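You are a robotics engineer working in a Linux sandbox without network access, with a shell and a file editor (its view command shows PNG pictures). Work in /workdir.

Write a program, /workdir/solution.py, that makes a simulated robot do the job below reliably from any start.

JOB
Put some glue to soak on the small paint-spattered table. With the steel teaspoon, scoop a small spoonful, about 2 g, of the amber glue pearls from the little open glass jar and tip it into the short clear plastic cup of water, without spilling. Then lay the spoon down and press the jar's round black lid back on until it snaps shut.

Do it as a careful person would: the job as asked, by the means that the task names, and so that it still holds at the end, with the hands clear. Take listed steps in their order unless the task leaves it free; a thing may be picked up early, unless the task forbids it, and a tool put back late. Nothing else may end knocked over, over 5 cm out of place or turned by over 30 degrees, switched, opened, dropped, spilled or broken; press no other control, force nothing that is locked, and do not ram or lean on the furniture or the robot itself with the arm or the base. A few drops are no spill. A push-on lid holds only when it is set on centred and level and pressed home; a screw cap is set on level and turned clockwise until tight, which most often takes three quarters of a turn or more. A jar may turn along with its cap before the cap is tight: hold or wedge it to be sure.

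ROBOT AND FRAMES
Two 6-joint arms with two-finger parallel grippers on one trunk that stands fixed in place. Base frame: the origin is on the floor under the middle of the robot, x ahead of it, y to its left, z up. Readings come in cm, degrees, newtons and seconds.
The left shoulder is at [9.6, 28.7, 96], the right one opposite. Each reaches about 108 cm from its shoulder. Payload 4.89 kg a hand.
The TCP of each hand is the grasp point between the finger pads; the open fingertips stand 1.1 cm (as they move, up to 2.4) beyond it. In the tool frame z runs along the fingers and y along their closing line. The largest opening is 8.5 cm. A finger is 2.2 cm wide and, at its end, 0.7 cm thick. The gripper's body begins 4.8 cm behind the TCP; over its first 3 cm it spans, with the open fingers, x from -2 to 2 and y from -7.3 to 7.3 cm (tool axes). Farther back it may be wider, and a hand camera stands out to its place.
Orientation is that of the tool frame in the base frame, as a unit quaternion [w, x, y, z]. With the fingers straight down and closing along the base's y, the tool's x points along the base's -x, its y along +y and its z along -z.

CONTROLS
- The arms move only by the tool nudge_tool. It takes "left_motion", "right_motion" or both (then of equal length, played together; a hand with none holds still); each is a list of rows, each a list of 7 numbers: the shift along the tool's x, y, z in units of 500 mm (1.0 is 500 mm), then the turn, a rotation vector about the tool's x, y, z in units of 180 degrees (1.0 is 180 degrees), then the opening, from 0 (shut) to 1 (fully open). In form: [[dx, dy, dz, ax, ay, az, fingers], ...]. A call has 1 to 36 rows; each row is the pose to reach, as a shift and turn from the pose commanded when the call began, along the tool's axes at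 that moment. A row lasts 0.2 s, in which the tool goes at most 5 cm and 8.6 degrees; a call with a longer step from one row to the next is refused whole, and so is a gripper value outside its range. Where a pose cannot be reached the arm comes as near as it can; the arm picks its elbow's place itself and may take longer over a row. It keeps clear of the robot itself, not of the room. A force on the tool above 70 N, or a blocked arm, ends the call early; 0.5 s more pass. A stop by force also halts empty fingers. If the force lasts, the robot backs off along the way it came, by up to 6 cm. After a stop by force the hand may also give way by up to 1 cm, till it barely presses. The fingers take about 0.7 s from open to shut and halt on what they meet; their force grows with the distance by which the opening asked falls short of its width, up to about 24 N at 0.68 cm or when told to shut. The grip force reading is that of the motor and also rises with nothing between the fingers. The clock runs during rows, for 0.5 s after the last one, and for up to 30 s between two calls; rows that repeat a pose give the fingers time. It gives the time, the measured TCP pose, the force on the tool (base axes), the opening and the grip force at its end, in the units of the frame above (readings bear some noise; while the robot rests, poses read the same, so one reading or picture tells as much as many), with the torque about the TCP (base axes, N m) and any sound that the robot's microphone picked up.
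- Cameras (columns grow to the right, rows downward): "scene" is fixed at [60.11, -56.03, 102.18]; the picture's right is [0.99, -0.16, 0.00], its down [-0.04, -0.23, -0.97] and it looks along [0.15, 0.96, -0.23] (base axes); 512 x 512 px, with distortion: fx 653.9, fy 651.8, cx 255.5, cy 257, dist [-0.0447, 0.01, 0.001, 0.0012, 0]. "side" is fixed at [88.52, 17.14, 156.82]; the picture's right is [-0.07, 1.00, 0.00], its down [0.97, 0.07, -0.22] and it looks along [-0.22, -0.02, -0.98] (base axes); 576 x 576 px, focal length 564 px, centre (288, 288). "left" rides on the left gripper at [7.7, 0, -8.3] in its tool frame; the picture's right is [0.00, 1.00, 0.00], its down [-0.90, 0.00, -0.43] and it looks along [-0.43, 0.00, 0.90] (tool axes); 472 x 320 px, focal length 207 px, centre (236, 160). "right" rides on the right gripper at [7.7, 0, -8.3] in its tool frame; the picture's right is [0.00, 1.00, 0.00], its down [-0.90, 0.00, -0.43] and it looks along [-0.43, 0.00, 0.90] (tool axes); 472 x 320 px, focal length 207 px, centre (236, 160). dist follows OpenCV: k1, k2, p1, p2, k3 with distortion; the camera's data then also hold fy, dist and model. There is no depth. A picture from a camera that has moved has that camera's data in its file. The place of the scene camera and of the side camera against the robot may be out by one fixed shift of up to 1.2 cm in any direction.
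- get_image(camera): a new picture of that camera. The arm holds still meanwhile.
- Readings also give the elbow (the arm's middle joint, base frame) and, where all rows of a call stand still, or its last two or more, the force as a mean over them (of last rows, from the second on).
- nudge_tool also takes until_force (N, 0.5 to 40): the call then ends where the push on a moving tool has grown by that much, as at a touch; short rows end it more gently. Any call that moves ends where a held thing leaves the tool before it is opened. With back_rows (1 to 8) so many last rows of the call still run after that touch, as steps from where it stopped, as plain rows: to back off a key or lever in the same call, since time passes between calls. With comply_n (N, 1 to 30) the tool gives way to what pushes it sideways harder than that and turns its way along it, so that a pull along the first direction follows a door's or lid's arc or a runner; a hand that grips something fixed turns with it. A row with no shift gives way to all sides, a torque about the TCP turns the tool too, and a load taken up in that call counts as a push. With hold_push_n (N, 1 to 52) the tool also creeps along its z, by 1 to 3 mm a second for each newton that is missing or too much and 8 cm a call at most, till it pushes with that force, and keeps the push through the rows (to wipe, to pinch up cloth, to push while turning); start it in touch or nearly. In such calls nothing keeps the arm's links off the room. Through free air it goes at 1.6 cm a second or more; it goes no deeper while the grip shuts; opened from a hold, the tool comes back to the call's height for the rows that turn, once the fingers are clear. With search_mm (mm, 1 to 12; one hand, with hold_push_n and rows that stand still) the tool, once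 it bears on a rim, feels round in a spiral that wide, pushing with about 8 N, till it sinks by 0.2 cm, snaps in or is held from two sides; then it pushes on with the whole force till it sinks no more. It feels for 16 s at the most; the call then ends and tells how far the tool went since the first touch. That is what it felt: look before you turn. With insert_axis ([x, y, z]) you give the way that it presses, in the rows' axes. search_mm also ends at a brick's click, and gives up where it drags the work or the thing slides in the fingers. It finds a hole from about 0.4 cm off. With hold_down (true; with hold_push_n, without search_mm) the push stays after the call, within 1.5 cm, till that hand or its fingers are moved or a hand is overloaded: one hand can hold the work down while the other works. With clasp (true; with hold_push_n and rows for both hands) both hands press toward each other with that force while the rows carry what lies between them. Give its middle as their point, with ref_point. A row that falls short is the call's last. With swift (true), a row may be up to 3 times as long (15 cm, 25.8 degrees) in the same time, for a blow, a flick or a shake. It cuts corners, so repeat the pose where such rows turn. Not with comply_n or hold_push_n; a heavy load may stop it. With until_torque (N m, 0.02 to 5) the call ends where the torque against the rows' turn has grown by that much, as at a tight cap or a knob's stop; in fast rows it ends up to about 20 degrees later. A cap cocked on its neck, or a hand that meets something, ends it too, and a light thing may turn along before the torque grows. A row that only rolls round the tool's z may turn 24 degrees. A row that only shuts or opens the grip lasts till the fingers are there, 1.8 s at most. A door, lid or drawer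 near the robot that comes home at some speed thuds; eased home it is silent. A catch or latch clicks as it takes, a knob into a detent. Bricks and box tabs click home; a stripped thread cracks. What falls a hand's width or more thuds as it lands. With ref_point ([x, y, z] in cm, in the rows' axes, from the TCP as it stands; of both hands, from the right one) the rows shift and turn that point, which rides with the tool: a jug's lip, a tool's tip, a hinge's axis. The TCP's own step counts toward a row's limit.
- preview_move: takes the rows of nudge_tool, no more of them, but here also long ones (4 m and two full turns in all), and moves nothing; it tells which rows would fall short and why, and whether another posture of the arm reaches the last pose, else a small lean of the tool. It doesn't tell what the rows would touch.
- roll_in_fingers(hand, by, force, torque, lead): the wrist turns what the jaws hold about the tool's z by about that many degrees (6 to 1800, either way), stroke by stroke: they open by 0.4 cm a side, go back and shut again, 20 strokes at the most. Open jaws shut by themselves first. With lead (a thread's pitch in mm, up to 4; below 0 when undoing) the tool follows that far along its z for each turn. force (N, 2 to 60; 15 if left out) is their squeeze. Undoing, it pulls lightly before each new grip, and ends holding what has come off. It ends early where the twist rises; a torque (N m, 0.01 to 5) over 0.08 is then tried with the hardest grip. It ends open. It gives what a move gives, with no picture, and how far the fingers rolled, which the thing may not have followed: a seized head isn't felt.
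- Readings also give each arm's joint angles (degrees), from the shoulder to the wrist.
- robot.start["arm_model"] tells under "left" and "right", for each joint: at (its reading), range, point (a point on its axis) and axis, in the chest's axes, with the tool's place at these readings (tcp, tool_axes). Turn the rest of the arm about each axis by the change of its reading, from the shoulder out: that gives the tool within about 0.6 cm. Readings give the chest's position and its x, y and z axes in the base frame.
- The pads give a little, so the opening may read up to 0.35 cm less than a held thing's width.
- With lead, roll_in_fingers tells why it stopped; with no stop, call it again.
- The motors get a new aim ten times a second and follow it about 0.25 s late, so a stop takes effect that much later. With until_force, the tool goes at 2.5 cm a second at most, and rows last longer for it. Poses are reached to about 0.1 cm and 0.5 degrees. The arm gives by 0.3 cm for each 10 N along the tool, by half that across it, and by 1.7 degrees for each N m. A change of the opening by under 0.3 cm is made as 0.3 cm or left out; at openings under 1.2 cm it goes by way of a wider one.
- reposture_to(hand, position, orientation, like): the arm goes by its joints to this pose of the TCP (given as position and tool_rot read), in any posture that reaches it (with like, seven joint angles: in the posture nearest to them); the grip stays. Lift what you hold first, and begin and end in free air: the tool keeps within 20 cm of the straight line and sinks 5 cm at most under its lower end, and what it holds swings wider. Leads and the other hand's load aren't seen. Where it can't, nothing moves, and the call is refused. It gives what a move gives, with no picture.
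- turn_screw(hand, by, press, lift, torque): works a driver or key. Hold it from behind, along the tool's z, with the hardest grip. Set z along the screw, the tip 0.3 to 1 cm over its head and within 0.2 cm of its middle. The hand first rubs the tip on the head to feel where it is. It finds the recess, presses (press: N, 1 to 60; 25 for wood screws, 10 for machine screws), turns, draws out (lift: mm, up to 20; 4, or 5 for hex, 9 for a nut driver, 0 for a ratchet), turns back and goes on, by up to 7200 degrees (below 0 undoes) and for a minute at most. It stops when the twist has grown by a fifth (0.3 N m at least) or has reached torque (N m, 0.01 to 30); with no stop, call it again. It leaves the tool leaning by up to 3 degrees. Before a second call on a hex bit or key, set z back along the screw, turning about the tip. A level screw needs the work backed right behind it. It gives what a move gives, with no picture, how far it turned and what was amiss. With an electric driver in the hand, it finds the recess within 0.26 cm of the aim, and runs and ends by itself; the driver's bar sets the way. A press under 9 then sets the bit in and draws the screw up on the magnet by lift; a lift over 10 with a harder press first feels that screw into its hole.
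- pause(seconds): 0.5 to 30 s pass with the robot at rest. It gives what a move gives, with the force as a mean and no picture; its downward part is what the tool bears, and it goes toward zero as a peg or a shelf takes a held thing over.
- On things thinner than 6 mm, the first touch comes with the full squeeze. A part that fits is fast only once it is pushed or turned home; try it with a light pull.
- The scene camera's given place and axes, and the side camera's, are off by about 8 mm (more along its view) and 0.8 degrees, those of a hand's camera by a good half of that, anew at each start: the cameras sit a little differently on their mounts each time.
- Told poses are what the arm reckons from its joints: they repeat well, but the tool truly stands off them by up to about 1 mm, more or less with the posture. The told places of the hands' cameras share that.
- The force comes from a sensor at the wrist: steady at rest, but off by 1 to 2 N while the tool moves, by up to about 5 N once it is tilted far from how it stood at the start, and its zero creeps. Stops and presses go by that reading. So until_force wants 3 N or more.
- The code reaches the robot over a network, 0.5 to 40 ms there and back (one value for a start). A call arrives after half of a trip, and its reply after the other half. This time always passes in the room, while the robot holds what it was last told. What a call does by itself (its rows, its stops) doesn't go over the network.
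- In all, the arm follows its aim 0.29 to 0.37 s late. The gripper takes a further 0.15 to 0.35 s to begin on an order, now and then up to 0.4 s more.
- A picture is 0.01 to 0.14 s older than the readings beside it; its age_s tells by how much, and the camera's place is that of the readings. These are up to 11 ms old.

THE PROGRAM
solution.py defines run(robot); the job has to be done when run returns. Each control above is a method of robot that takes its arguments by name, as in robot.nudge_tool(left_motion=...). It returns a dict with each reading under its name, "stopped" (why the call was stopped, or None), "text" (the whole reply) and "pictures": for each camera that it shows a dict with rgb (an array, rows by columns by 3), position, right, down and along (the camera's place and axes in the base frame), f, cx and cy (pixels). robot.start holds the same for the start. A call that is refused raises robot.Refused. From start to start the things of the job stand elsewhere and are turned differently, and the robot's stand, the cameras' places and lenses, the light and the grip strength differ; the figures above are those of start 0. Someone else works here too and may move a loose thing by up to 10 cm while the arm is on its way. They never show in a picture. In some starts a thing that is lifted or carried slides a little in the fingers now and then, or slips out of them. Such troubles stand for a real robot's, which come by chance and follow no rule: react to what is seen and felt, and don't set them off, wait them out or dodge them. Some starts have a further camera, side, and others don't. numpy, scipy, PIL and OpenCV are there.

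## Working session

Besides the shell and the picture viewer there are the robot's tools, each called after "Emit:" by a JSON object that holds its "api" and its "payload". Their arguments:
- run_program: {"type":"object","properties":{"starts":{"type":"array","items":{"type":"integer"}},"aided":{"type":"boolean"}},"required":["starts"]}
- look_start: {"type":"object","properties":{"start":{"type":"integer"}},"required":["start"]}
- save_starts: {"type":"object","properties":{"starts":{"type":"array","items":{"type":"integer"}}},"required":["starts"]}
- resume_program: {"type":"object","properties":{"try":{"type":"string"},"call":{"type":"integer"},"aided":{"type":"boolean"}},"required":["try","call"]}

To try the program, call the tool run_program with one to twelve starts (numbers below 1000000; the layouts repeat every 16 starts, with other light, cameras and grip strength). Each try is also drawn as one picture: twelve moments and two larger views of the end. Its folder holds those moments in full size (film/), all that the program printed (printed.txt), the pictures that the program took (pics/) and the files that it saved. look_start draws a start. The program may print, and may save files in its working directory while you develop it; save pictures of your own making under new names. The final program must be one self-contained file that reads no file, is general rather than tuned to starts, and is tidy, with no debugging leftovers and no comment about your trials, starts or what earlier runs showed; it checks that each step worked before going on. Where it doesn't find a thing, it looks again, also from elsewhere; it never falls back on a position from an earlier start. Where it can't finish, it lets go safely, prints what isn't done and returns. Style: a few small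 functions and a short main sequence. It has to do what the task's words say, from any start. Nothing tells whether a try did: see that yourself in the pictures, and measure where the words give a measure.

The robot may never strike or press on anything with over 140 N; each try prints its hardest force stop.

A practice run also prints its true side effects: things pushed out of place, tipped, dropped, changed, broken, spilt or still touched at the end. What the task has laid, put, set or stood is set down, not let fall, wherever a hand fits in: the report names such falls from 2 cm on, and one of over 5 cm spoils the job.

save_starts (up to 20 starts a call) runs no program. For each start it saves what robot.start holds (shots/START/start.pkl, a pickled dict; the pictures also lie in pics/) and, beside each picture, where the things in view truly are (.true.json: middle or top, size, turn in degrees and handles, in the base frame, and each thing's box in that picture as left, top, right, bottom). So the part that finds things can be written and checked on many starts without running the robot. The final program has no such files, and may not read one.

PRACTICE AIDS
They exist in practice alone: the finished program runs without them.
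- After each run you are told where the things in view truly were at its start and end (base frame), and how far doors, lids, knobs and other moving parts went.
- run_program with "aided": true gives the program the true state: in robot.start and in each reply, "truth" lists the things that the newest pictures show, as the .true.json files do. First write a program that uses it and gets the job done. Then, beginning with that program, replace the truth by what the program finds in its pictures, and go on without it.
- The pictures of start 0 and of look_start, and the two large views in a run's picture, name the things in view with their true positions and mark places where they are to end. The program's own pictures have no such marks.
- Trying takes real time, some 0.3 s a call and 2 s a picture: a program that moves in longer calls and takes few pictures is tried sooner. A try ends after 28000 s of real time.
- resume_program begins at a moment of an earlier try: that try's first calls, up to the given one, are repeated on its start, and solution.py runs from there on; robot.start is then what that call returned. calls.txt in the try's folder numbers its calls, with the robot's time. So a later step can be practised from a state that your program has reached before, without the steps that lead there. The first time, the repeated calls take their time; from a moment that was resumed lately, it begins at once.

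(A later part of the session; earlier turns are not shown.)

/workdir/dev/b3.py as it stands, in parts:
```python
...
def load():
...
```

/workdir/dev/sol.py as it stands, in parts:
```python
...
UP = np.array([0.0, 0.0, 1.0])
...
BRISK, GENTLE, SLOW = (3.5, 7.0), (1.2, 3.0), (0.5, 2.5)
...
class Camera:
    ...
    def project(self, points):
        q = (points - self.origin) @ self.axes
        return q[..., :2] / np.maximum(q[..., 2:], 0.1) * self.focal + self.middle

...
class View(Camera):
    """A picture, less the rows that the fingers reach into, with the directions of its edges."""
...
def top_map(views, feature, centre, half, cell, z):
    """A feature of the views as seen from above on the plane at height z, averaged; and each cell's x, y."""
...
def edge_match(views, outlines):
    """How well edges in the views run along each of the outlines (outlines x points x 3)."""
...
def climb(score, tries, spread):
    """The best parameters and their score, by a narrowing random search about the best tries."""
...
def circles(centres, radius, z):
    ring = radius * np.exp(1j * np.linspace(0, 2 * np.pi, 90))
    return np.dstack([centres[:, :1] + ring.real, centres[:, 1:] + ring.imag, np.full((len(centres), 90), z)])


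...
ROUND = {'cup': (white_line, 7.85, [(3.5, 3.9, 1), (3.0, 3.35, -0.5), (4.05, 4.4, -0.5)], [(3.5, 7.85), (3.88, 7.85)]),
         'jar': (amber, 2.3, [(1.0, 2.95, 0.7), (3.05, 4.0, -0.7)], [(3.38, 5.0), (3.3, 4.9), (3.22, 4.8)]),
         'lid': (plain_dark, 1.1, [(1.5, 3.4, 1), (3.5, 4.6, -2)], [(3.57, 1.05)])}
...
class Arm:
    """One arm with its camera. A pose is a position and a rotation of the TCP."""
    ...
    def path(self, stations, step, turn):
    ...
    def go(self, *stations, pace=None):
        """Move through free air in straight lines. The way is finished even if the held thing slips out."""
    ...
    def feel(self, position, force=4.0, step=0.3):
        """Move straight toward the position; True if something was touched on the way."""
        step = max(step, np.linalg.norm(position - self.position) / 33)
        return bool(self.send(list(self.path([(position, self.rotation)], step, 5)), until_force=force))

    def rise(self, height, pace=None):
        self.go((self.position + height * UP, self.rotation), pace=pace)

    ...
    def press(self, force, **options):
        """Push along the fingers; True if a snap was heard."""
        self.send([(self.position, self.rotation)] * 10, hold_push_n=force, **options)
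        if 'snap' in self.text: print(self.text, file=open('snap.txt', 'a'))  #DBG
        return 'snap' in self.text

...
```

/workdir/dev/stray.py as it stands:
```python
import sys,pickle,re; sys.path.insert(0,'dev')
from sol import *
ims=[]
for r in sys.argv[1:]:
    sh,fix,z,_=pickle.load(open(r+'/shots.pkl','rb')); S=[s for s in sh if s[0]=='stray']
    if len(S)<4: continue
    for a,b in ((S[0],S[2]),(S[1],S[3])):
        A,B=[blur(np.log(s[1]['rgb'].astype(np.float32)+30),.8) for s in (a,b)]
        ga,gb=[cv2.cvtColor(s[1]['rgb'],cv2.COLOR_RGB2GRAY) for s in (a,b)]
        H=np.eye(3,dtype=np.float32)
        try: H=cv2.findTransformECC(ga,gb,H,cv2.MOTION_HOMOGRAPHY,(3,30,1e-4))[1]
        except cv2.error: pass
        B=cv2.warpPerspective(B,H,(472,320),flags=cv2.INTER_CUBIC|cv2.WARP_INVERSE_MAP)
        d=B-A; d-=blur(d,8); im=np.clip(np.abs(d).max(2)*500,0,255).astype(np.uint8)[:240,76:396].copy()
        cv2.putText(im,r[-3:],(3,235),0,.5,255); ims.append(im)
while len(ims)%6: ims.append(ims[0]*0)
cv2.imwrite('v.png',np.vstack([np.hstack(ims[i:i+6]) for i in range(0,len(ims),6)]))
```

```bash
cd /workdir; python3 dev/log.py runs/030_*; python3 dev/stray.py runs/030_*; tail -n 22 runs/030_start54/log.txt; grep -n -i "stop" runs/030_start54/calls.txt | cut -c1-260
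```

```text
49 S1.05 w0.81 e<0.1,-5> @ cup=0.01 3.7 3.5 3.2 2.9 2.8 2.5 2.3 1.5 @52 cup=0.01 3.3 3.6 3.4 3.1 3.0 2.2 @48 cup=2.05 e e lay0.05 laid1.02 w7.23 slide-0.26/0.69 gap4.96 gap4.48 press True 7.56 min 0.47 0.22 0.28
50 S1.07 w0.8 
     !!SLIPPED spoon 0.0 [78.3 34.6 70.4]
     
     !!  STOP stopped in row 5 (left hand): the held thing left the tool; the commanded pose is now the measured one [78.34 34.59 70.38]
     S1.08 w0.8 
     !!SLIPPED spoon 0.0 [75.4 34.7 77.4]
     
     !!  STOP stopped in row 11 (left hand): the held thing left the tool; the commanded pose is now the measured one [75.35 34.7  77.45]
     S0.91 w0.8 
     !!held [ -0.4 -22.8   0.2] score 0.61 no spoon 0.27
     
     !!held [ -0.5 -17.8  -1. ] score 0.70 no spoon 0.27
     
     !!held [ -0.5 -17.3  -1. ] score 0.73 no spoon 0.27
     
     !!held [ -0.4 -17.9  -1. ] score 0.70 no spoon 0.27
     
     !!held [ -0.5 -17.2  -1. ] score 0.69 no spoon 0.27
     
     !!held [ -0.5 -17.7  -0.9] score 0.68 no spoon 0.27
     
     !!held [ -0.4 -16.6  -0.6] score 0.75 no spoon 0.27
     
     !!SLIPPED spoon 0.24 [70.9 18.  84. ]
     
     !!held [ -0.6 -22.6   0.5] score 0.57 no spoon 0.24
     S0.87 w0.8 e<0.0,-2> e 3.5 3.5 2.2 @42 cup=2.13<0.3,1> e e<0.5,4> lay0.42 laid1.06 w7.24 slide-0.08/0.83 gap5.02 gap4.32 press True 7.62 min 0.43 0.26 0.41
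51 S0.81 w0.81 
     !!SLIPPED spoon 0.0 [84.9 36.1 70.5]
     
     !!  STOP stopped in row 5 (left hand): the held thing left the tool; the commanded pose is now the measured one [84.89 36.07 70.48]
     S0.79 w0.81 e<-0.0,-4> @42 cup=0.01<0.1,-0> 2.8<0.2,4> 2.5<0.2,8>(s0.82) 2.1 @42 cup=1.90<0.4,12> e e lay0.52 laid0.77 w7.23 
     !!SLIPPED lid 6.37 [82.9 18.9 74.7]
     
     !!  STOP stopped in row 7 (left hand): the held thing left the tool; the commanded pose is now the measured one [82.93 18.89 74.67]
     w7.15 slide-0.26/0.81 gap4.96 gap4.27 press True 7.56 min 0.43 0.34 0.45
52 S0.89 w0.77 e<-0.0,9> e 3.5 3.4 3.4 2.5 2.5 2.4 2.1 @50 cup=2.08 e e lay-0.01 laid0.89 w7.23 slide-0.08/1.09 gap5.00 gap4.24 press True 7.53 min 0.45 0.29 0.38
53 S0.89 w0.8 e<0.0,-4> e 3.1 3.3 3.2 3.0 2.7 2.4 2.2 @50 cup=1.95 e e lay0.03 laid1.04 w7.25 slide-0.12/0.58 gap5.01 gap4.32 press True 7.61 min 0.28 0.22 0.36
54 S0.93 w0.75 e<-0.0,8> e 2.6<0.4,14> 2.2<0.8,15> @40 cup=2.09 e e lay0.15 laid1.00 w7.24 [locate jar [72.57 21.8 ] moved 0.75] slide-0.18/0.54 gap4.86 gap4.82 gap4.82 gap4.79 [locate jar [71.04 18.91] moved 3.27] slide-0.46/0.73 gap4.45 press True 7.56 min 0.34 0.26 0.31
55 S1.10 w0.76 e<0.1,11> e 2.9 2.8 2.7 2.6 2.5 2.4 2.3 2.3 1.4 e 3.0 2.9 2.7 2.8 2.4 2.5 2.2 @50 cup=1.99 e e lay0.03 laid0.82 w7.26 slide-0.24/0.73 gap4.98 gap4.26 press True 7.57 min 0.5 0.34 0.37
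56 S1.13 w0.76 e<0.1,7> e<0.3,15> 2.5<1.0,16> 1.9<1.3,20> @40 cup=1.89 e<1.6,23> e<2.4,23> lay0.49 laid0.86 w7.24 slide-0.18/0.62 gap5.00 gap4.32 press True 7.62 min 0.43 0.37 0.46
57 S0.86 w0.79 e<-0.1,4> e 3.8 3.7 2.4<-0.0,9> 2.6 2.5 2.0<0.1,12> @48 cup=2.20 e e<0.4,13> lay0.24 laid0.69 w7.25 slide-0.08/0.97 gap5.01 gap4.31 press True 7.52 min 0.45 0.4 0.38
held [ 0.8 15.1 -0.7] score 2.23 fill 0.00 0.68
held [ 0.8 15.1  0.8] score 1.40 fill 0.00 0.68
lay True [ 0.08 -0.02  0.15]
laid [75.67 32.18 -7.42] score 1.00
aim lid 180
(lid 0.34) locate lid [82.95 19.04] moved 0.08
aim lid 180
lid touch [0.04 0.06 0.96]
grip lid 7.24
aim jar 180
(jar 0.34) locate jar [72.57 21.8 ] moved 0.75
lid slide -0.18 score 0.54
set [0.1  0.01 6.46] gap 4.86 7.16
set [-0.11 -0.04  6.42] gap 4.82 7.16
set [-0.42 -0.03  6.42] gap 4.82 7.16
set [ 0.09 -0.21  6.39] gap 4.79 7.16
aim jar 180
(jar 0.39) locate jar [71.04 18.91] moved 3.27
(jar 0.42) locate jar [71.08 19.  ] moved 0.10
lid slide -0.46 score 0.73
set [-0.35  0.01  6.05] gap 4.45 7.12
press True 7.56
```

View /workdir/v.png

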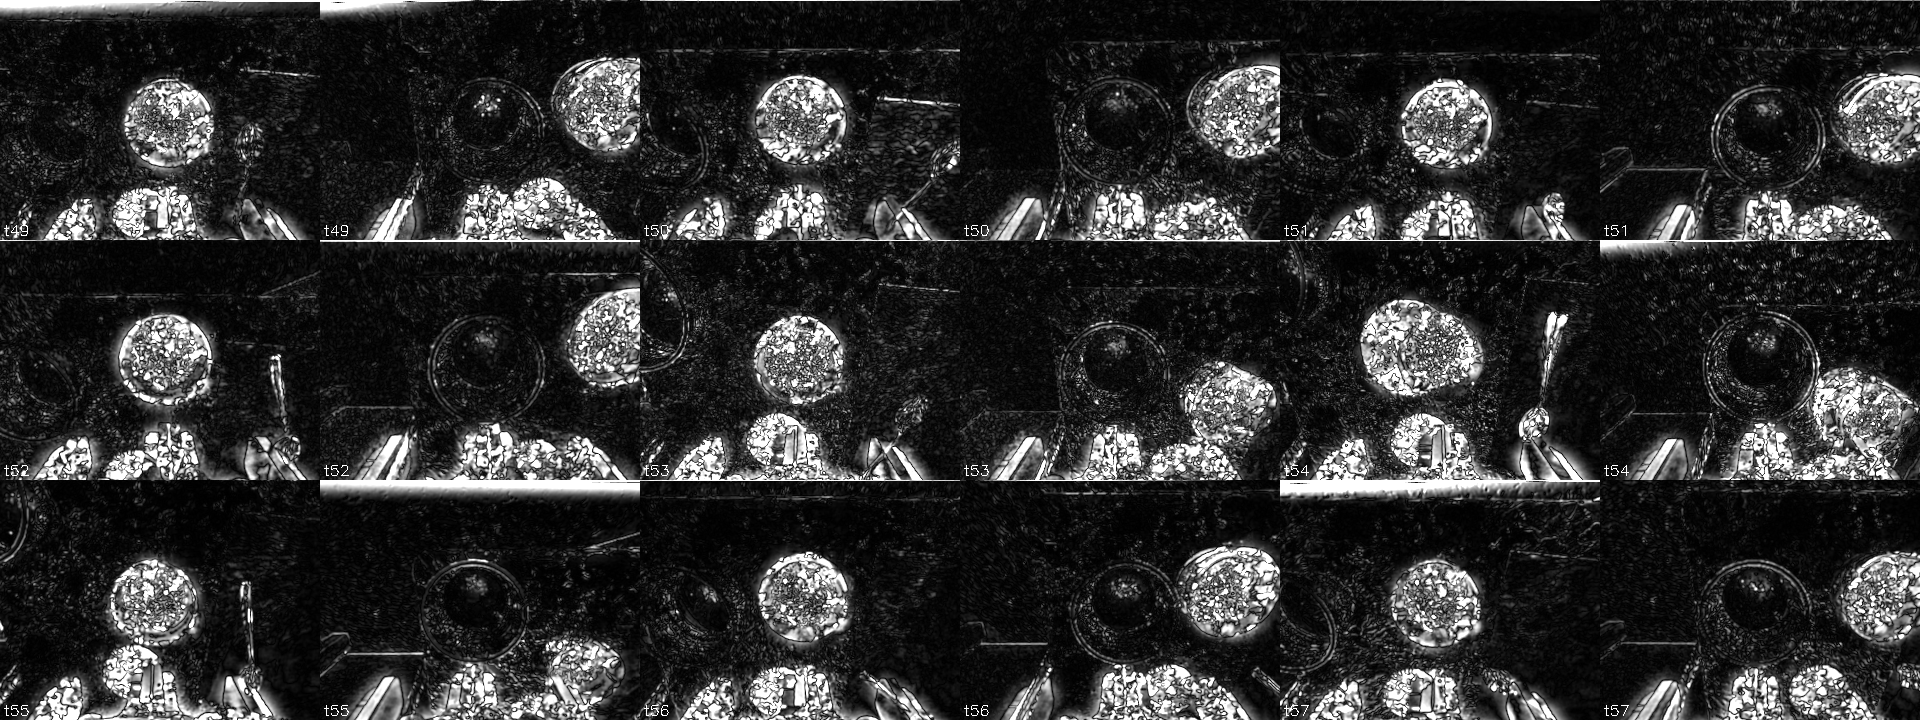

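```bash
cd /workdir && tail -n 34 runs/030_start54/calls.txt | cut -c1-200; grep "locate jar" runs/030_start54/log.txt; cat > /tmp/c.py <<'E'
import sys,pickle,numpy as np,cv2
def crop(r,f):
    sh=pickle.load(open('runs/030_start%s/shots.pkl'%r,'rb'))[0]; o=[]
    for i,s in enumerate(sh):
        if f(i,s):
            im=(255*(s[1]['rgb'][...,::-1]/255)**.7).astype(np.uint8)[:280,96:376].copy(); cv2.putText(im,'%s %d %s'%(r,i,s[0]),(2,272),0,.5,(0,255,255)); o.append(im)
    return o
a=crop(54,lambda i,s:s[4]>6 and s[0] in('jar','heldlid'))[:6]
b=crop(50,lambda i,s:s[0] in('spoon','held'))
b=[b[1],b[3],b[4],b[5],b[6],b[7],b[13],b[14],b[15]]
ims=a+b
while len(ims)%7: ims.append(ims[0]*0)
cv2.imwrite('v.png',np.vstack([np.hstack(ims[i:i+7]) for i in range(0,len(ims),7)]))
E
python3 /tmp/c.py; grep -n "spoon \[\|spoon look\|touch\|grip" runs/030_start50/log.txt | head -24
```

```text
135 190.8 s get_image
136 192.0 s nudge_tool
137 197.5 s nudge_tool
138 214.7 s nudge_tool
139 231.5 s nudge_tool
140 248.4 s nudge_tool
141 250.2 s nudge_tool
142 250.2 s preview_move
143 251.6 s nudge_tool
144 251.6 s get_image
145 252.8 s nudge_tool
146 252.8 s get_image
147 253.8 s nudge_tool
148 253.8 s get_image
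149 255.3 s nudge_tool
150 261.3 s nudge_tool
151 263.3 s nudge_tool
152 265.1 s nudge_tool
153 267.9 s nudge_tool
154 268.9 s nudge_tool
155 270.4 s nudge_tool
156 273.1 s nudge_tool
157 275.7 s nudge_tool
158 277.5 s nudge_tool
159 279.5 s nudge_tool
160 281.3 s nudge_tool
161 282.9 s nudge_tool
162 282.9 s get_image
163 284.5 s nudge_tool
164 284.5 s get_image
165 286.0 s nudge_tool
166 286.0 s get_image
167 287.0 s nudge_tool
168 289.4 s nudge_tool
(jar 0.35) locate jar [72.   21.31] moved 0.14
(jar 0.34) locate jar [72.57 21.8 ] moved 0.75
(jar 0.39) locate jar [71.04 18.91] moved 3.27
(jar 0.42) locate jar [71.08 19.  ] moved 0.10
2:  spoon [ 76.21  35.37 159.91] score 1.07
3:(jar 0.43) (cup 0.41) (lid 0.41) spoon look [ 76.24  35.31 159.69] score 1.05 offset 0
4:spoon look [ 76.26  35.32 160.12] score 1.12 offset 0
5:touch [-0.01 -0.01 -0.04]
6:grip spoon 0.8
9:  spoon [ 76.42  35.46 159.39] score 1.08
10:spoon look [ 76.49  35.42 159.72] score 1.07 offset 0
11:spoon look [ 76.49  35.43 159.85] score 1.09 offset 0
12:touch [ 0.06  0.01 -0.03]
13:grip spoon 0.8
16:  spoon [ 77.55  34.65 158.41] score 0.91
17:spoon look [ 77.56  34.58 158.3 ] score 0.76 offset 0
18:spoon look [ 77.59  34.56 157.95] score 0.79 offset 0
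19:touch [ 0.02  0.   -0.03]
20:grip spoon 0.8
51:  spoon [ 73.69  39.49 156.58] score 0.87
52:spoon look [ 73.57  39.45 156.01] score 0.83 offset 0
53:spoon look [ 73.6   39.45 156.45] score 0.91 offset 0
54:touch [-0.01 -0.01 -0.09]
55:grip spoon 0.8
74:lid touch [-0.08 -0.    1.06]
75:grip lid 7.24
```

View /workdir/v.png

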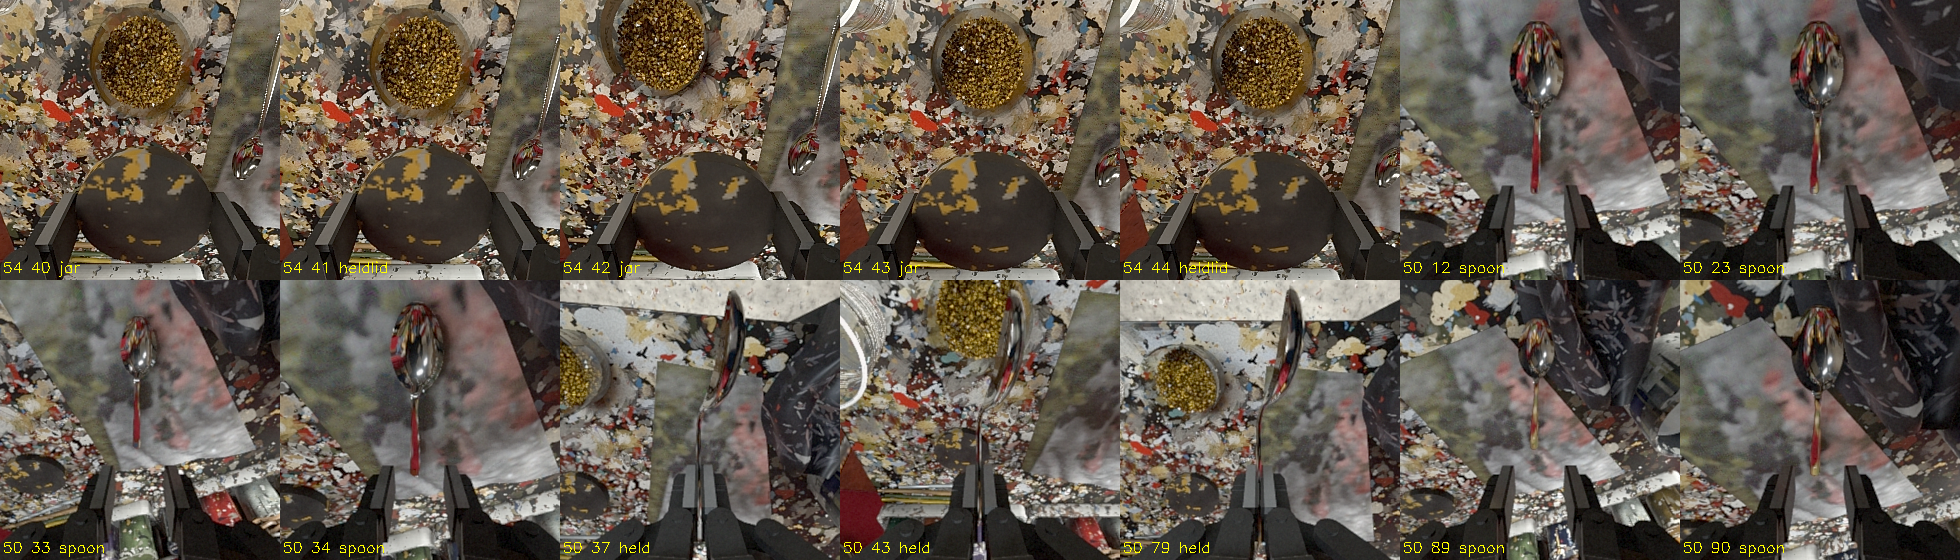

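```bash
cd /workdir && cat > dev/e10.py <<'E'

def run(robot):
    arm = Arm(robot, 'left'); arm.opening = .75
    def say(tag):
        r = robot.get_image(camera='left'); t = r['truth']['things'] if isinstance(r['truth'], dict) else r['truth']
        print(tag, np.round(arm.position, 2), arm.width, r['left_contact_force'], [(x['name'][-3:], x['centre'], x.get('tilt')) for x in t if 'glue' in x['name']])
    say('start')
    R = arm.rotation; jar = np.array([72.57, 21.8, 66.0])
    arm.go((jar + 11 * UP, R)); say('over')
    arm.feel(jar + 5 * UP, force=3, step=.2); say('touch')
    for s in (3, 3, 5):
        arm.press(9, search_mm=s); print('   ', [l for l in arm.text.split('\n') if 'stop' in l or 'went' in l or 'heard' in l]); say('search')
    arm.rise(5, GENTLE); say('up')
E
cat dev/sol.py dev/e10.py > solution.py; cat > /tmp/c.py <<'E'
import sys,pickle; sys.path.insert(0,'dev')
from sol import *
sh,fix,z,_=pickle.load(open('runs/030_start54/shots.pkl','rb')); o=[]
for i,cs in ((40,[(72.0,21.31),(72.57,21.8)]),(43,[(71.08,19.0)])):
    v=View(sh[i][1],fix); im=cv2.resize((255*(sh[i][1]['rgb'][:150,156:316,::-1]/255)**.7).astype(np.uint8),None,fx=4,fy=4,interpolation=cv2.INTER_CUBIC)
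    for c,col in zip(cs,((0,255,0),(0,0,255))):
        for p in v.project(circles(np.array([c]),3.38,z+5))[0][::2]: cv2.circle(im,(int((p[0]+.5-156)*4),int((p[1]+.5)*4)),1,col,-1)
    o.append(im)
cv2.imwrite('v.png',np.hstack(o))
E
python3 /tmp/c.py
```

```text
(no output)
```

View /workdir/v.png

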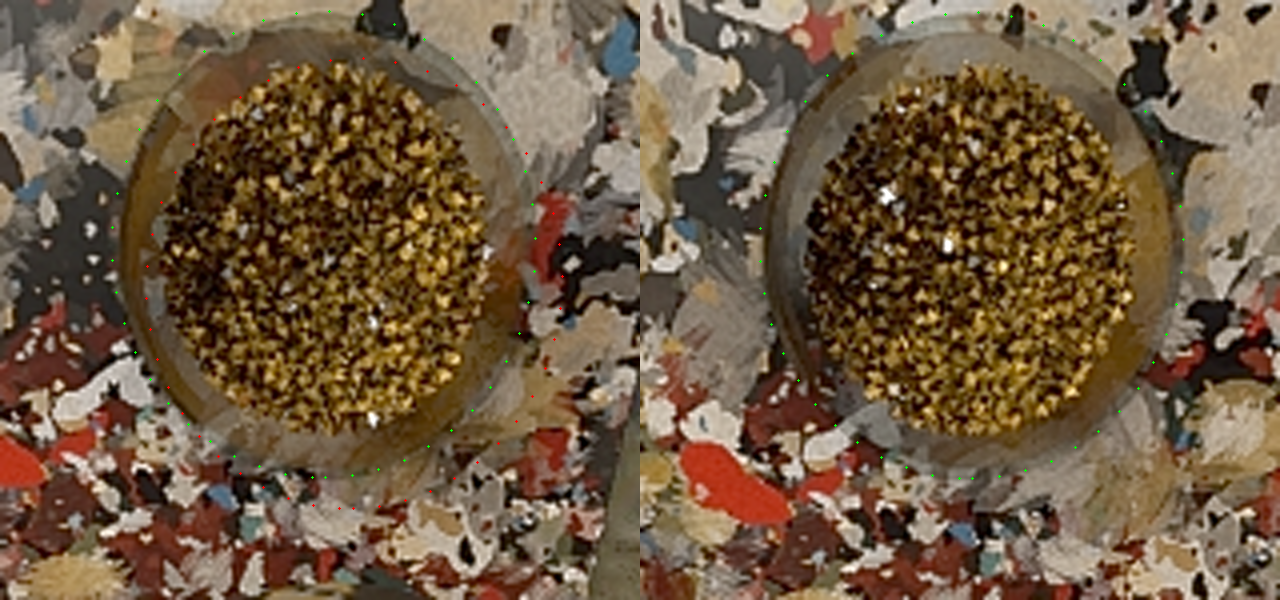

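Emit:
{"api": "resume_program", "payload": {"try": "030_start54", "call": 135, "aided": true}}

```text
start 54: the program crashed; ended at 191 s after 1 calls; force stops 0; side effects: glue jar/cap is still touched; picture: runs/031_start54/film.png
truly, at the start (base frame, cm): teaspoon middle [75.6, 31.9, 67.1], turned 1.0 degrees; glue pearls jar middle [72.0, 21.3, 68.5], turned 1.0 degrees; plastic water cup middle [65.8, 10.2, 69.9], turned 55.0 degrees; pale lily slat middle [59.1, 65.9, 98.1], turned 0.0 degrees; square-headed lily slat middle [50.6, 65.9, 98.2], turned 0.0 degrees; grape slat middle [67.9, 65.9, 98.0], turned 0.0 degrees; coppered lily slat middle [42.4, 65.9, 97.9], turned 0.0 degrees; laurel slat middle [26.8, 65.8, 97.6], turned 0.0 degrees; paint rag middle [68.3, 45.6, 67.9], its own corners [[60.0, 44.1, 65.7], [73.7, 41.1, 66.4], [76.0, 46.0, 66.4], [63.0, 49.4, 66.1]], 36% lying open; rinsing mug middle [76.0, 52.4, 69.6], turned 135.0 degrees; silvered olive slat middle [19.0, 65.8, 97.5], turned 0.0 degrees; plastic palette middle [79.3, 37.0, 66.2], turned -90.0 degrees
truly, at the end (base frame, cm): teaspoon middle [75.7, 32.1, 67.1], turned -7.0 degrees; glue pearls jar middle [72.0, 21.3, 68.5], turned 1.0 degrees; plastic water cup middle [65.8, 10.2, 69.9], turned 55.0 degrees; glue pearls lid middle [79.0, 21.4, 76.5], turned -90.0 degrees; fine brush middle [90.9, 17.7, 66.2], turned 94.0 degrees; plastic palette middle [79.3, 37.0, 66.2], turned -90.0 degrees; fine brush middle [92.8, 15.4, 66.4], turned 87.0 degrees; fine brush middle [94.3, 14.9, 66.3], turned 87.0 degrees; violet pot lid middle [99.6, 19.7, 73.6], turned -91.0 degrees; green earth pot lid middle [99.6, 25.6, 73.6], turned -88.0 degrees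; fine brush middle [95.5, 13.2, 66.3], turned 87.0 degrees; violet paint pot middle [99.6, 19.7, 70.6], turned -91.0 degrees; red ochre pot lid middle [99.6, 13.7, 73.6], turned -89.0 degrees; green earth paint pot middle [99.6, 25.6, 70.6], turned -88.0 degrees; fine brush middle [101.4, 17.2, 74.2], turned 95.0 degrees; red ochre paint pot middle [99.6, 13.7, 70.6], turned -89.0 degrees
Traceback (most recent call last):
  File "solution.py", line 766, in run
    say('start')
    ~~~^^^^^^^^^
  File "solution.py", line 765, in say
    print(tag, np.round(arm.position, 2), arm.width, r['left_contact_force'], [(x['name'][-3:], x['centre'], x.get('tilt')) for x in t if 'glue' in x['name']])
                                                     ~^^^^^^^^^^^^^^^^^^^^^^
KeyError: 'left_contact_force'
```

```bash
cd /workdir && cp dev/sol.py solution.py; cat > dev/t10.py <<'E'
import sys,pickle,glob,json; sys.path.insert(0,'dev')
import sol; from sol import *
np.set_printoptions(suppress=True,precision=2,linewidth=200)
def truth(n,name):
    for f in glob.glob('shots/%d/pics/*.true.json'%(n%16)):
        for t in json.load(open(f))['things']:
            if t['name']==name: return np.array(t['centre'][:2])
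def rough(views,name,table,centre,reach=3):
    feature, height, rings, rims = ROUND[name]; cell=.08
    field, places = top_map(views, feature, centre, reach + 5, cell, table + height)
    n = int(5 / cell); radius = np.hypot(*np.mgrid[-n:n + 1, -n:n + 1]) * cell
    bands = [(np.clip(np.minimum(radius - a, b - radius) / cell + 0.5, 0, 1), weight) for a, b, weight in rings]
    score = cv2.filter2D(field, -1, sum(band * weight / band.sum() for band, weight in bands))[n:-n, n:-n]
    return places[n:-n, n:-n][np.unravel_index(score.argmax(), score.shape)]
def fine(views,name,table,r0,s):
    rims=ROUND[name][3]
    fit=lambda tries: np.mean([edge_match(views, circles(tries, r, table + z)) for r, z in rims], axis=0)*np.exp(-((tries - r0) ** 2).sum(axis=1) / 2/s**2)
    return climb(fit,r0[None],.2)[0]
E={}
for r in sorted(glob.glob('runs/023_*')+glob.glob('runs/026_*')+glob.glob('runs/030_*')):
    sh,fix,z,_=pickle.load(open(r+'/shots.pkl','rb')); n=int(r.split('start')[1])
    for name,full,groups in (('jar','glue pearls jar',{'pair':[s for s in sh if s[0]=='jar' and s[4]<2][:2],'one':[s for s in sh if s[0]=='jar' and s[4]>6][:1]}),
                        ('cup','plastic water cup',{'high':[s for s in sh if s[0]=='cup'][:1],'carry':[s for s in sh if s[0]=='cup'][-1:]}),
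                        ('lid','glue pearls lid',{'lid':[s for s in sh if s[0]=='lid'][:1]})):
        t=truth(n,full)
        if t is None: continue
        for k,g in groups.items():
            if not g: continue
            V=[View(s[1],fix) for s in g]; r0=rough(V,name,z,t+.013)
            E.setdefault(k,[]).append(np.r_[r0-t,fine(V,name,z,r0,1)-t,fine(V,name,z,r0,.3)-t,n])
for k,e in E.items():
    e=np.array(e); print(k,len(e),'mean',e.mean(0)[:6],'sd',e.std(0)[:6],'max',np.abs(e-e.mean(0)).max(0)[:6])
pickle.dump(E,open('/tmp/E.pkl','wb'))
p={int(e[6]):e for e in E['pair']}
print(np.array([np.r_[e[:6]-np.tile(p[int(e[6])][2:4],3),e[6]] for e in E['one']]))
E
python3 dev/t10.py
```

```text
pair 19 mean [ 0.12  0.02 -0.04 -0.03 -0.01 -0.01] sd [0.09 0.1  0.06 0.08 0.06 0.09] max [0.21 0.23 0.11 0.17 0.11 0.22]
one 18 mean [ 0.17  0.12  0.06 -0.03  0.11  0.06] sd [0.18 0.24 0.17 0.15 0.17 0.25] max [0.4  0.69 0.51 0.52 0.41 0.76]
high 19 mean [-0.03  0.   -0.02  0.01 -0.02  0.01] sd [0.06 0.07 0.06 0.07 0.06 0.07] max [0.12 0.17 0.14 0.15 0.14 0.15]
carry 19 mean [-0.02 -0.02 -0.02 -0.04 -0.02 -0.04] sd [0.05 0.08 0.06 0.07 0.06 0.07] max [0.13 0.12 0.13 0.14 0.13 0.14]
lid 5 mean [-0.02 -0.07  0.01 -0.03  0.   -0.04] sd [0.04 0.07 0.05 0.07 0.05 0.07] max [0.05 0.08 0.07 0.09 0.08 0.09]
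[[ 0.39  0.28  0.02  0.    0.18  0.24 41.  ]
 [ 0.18  0.12  0.08 -0.03  0.08 -0.01 42.  ]
 [ 0.02  0.01 -0.02 -0.11 -0.01 -0.09 43.  ]
 [ 0.06  0.16  0.01  0.02  0.02  0.06 44.  ]
 [ 0.12  0.08  0.12  0.02  0.11  0.03 46.  ]
 [ 0.14 -0.    0.24 -0.05  0.21 -0.04 47.  ]
 [ 0.23  0.17  0.03 -0.02  0.13  0.19 48.  ]
 [ 0.02  0.01 -0.03 -0.09 -0.03 -0.07 43.  ]
 [ 0.06  0.05  0.03 -0.01  0.03 -0.01 45.  ]
 [ 0.23  0.09  0.16  0.01  0.16  0.01 49.  ]
 [ 0.19  0.09 -0.01 -0.02  0.07 -0.01 50.  ]
 [ 0.2   0.09  0.09  0.02  0.09  0.02 51.  ]
 [ 0.14  0.05  0.08 -0.01  0.08 -0.01 52.  ]
 [ 0.68  0.68  0.03 -0.06  0.59  0.68 53.  ]
 [ 0.57  0.73  0.57  0.49  0.53  0.6  54.  ]
 [ 0.03  0.    0.08 -0.06  0.07 -0.04 55.  ]
 [ 0.34  0.02  0.31 -0.    0.31 -0.01 56.  ]
 [ 0.23  0.08  0.09 -0.02  0.14  0.01 57.  ]]
```

```bash
cd /workdir && sed -i "s/, r\['left_contact_force'\], /, /" dev/e10.py && cat dev/sol.py dev/e10.py > solution.py
```

```text
(no output)
```

Emit:
{"api": "resume_program", "payload": {"try": "030_start54", "call": 135, "aided": true}}

```text
start 54: the program ran to its end; ended at 241 s after 13 calls; force stops 0; side effects: glue jar/cap is still touched; picture: runs/032_start54/film.png
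truly, at the start (base frame, cm): teaspoon middle [75.6, 31.9, 67.1], turned 1.0 degrees; glue pearls jar middle [72.0, 21.3, 68.5], turned 1.0 degrees; plastic water cup middle [65.8, 10.2, 69.9], turned 55.0 degrees; pale lily slat middle [59.1, 65.9, 98.1], turned 0.0 degrees; square-headed lily slat middle [50.6, 65.9, 98.2], turned 0.0 degrees; grape slat middle [67.9, 65.9, 98.0], turned 0.0 degrees; coppered lily slat middle [42.4, 65.9, 97.9], turned 0.0 degrees; laurel slat middle [26.8, 65.8, 97.6], turned 0.0 degrees; paint rag middle [68.3, 45.6, 67.9], its own corners [[60.0, 44.1, 65.7], [73.7, 41.1, 66.4], [76.0, 46.0, 66.4], [63.0, 49.4, 66.1]], 36% lying open; rinsing mug middle [76.0, 52.4, 69.6], turned 135.0 degrees; silvered olive slat middle [19.0, 65.8, 97.5], turned 0.0 degrees; plastic palette middle [79.3, 37.0, 66.2], turned -90.0 degrees
truly, at the end (base frame, cm): teaspoon middle [75.7, 32.1, 67.1], turned -7.0 degrees; glue pearls jar middle [72.4, 21.5, 68.5], turned 5.0 degrees; plastic water cup middle [65.8, 10.2, 69.9], turned 55.0 degrees; glue pearls lid middle [72.4, 21.5, 75.5], turned -91.0 degrees; plastic palette middle [79.3, 37.0, 66.2], turned -90.0 degrees; fine brush middle [90.9, 17.7, 66.2], turned 94.0 degrees; fine brush middle [92.8, 15.4, 66.4], turned 87.0 degrees; fine brush middle [94.3, 14.9, 66.3], turned 87.0 degrees; paint rag middle [68.3, 45.6, 67.9], its own corners [[60.0, 44.1, 65.7], [73.7, 41.1, 66.4], [76.0, 46.0, 66.4], [63.0, 49.4, 66.1]], 36% lying open; fine brush middle [95.5, 13.2, 66.3], turned 87.0 degrees; violet pot lid middle [99.6, 19.7, 73.6], turned -91.0 degrees; green earth pot lid middle [99.6, 25.6, 73.6], turned -88.0 degrees; violet paint pot middle [99.6, 19.7, 70.6], turned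 -91.0 degrees; green earth paint pot middle [99.6, 25.6, 70.6], turned -88.0 degrees; red ochre pot lid middle [99.6, 13.7, 73.6], turned -89.0 degrees; red ochre paint pot middle [99.6, 13.7, 70.6], turned -89.0 degrees
start [78.98 21.34 77.6 ] 7.24 [('jar', [72.0, 21.3, 68.5], 0), ('lid', [79.0, 21.4, 76.5], 0)]
over [72.57 21.82 77.02] 7.24 [('jar', [72.0, 21.3, 68.5], 0), ('lid', [72.6, 21.8, 75.9], 0)]
touch [72.58 21.77 72.72] 7.24 [('jar', [72.0, 21.3, 68.5], 0), ('lid', [72.6, 21.8, 71.6], 0)]
    ['the left tool went since the first touch: [-0.35, -0.05, -0.01]']
search [72.27 21.71 72.7 ] 7.24 [('jar', [72.1, 21.8, 68.5], 0), ('lid', [72.3, 21.7, 71.5], 1)]
    ['the left tool went since the first touch: [-0.25, 0.17, -0.65]', 'stopped in row 10 (left hand): it sank and bears again, or is held from two sides; the commanded pose is now the measured one']
search [72.02 21.89 72.02] 7.24 [('jar', [72.0, 21.9, 68.5], 0), ('lid', [72.0, 21.9, 70.9], 0)]
    ['the left tool went since the first touch: [0.49, -0.29, -0.01]']
search [72.5  21.6  72.03] 7.24 [('jar', [72.5, 21.6, 68.5], 0), ('lid', [72.5, 21.6, 70.9], 0)]
up [72.39 21.45 76.64] 7.24 [('jar', [72.4, 21.5, 68.5], 0), ('lid', [72.4, 21.5, 75.5], 0)]
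```

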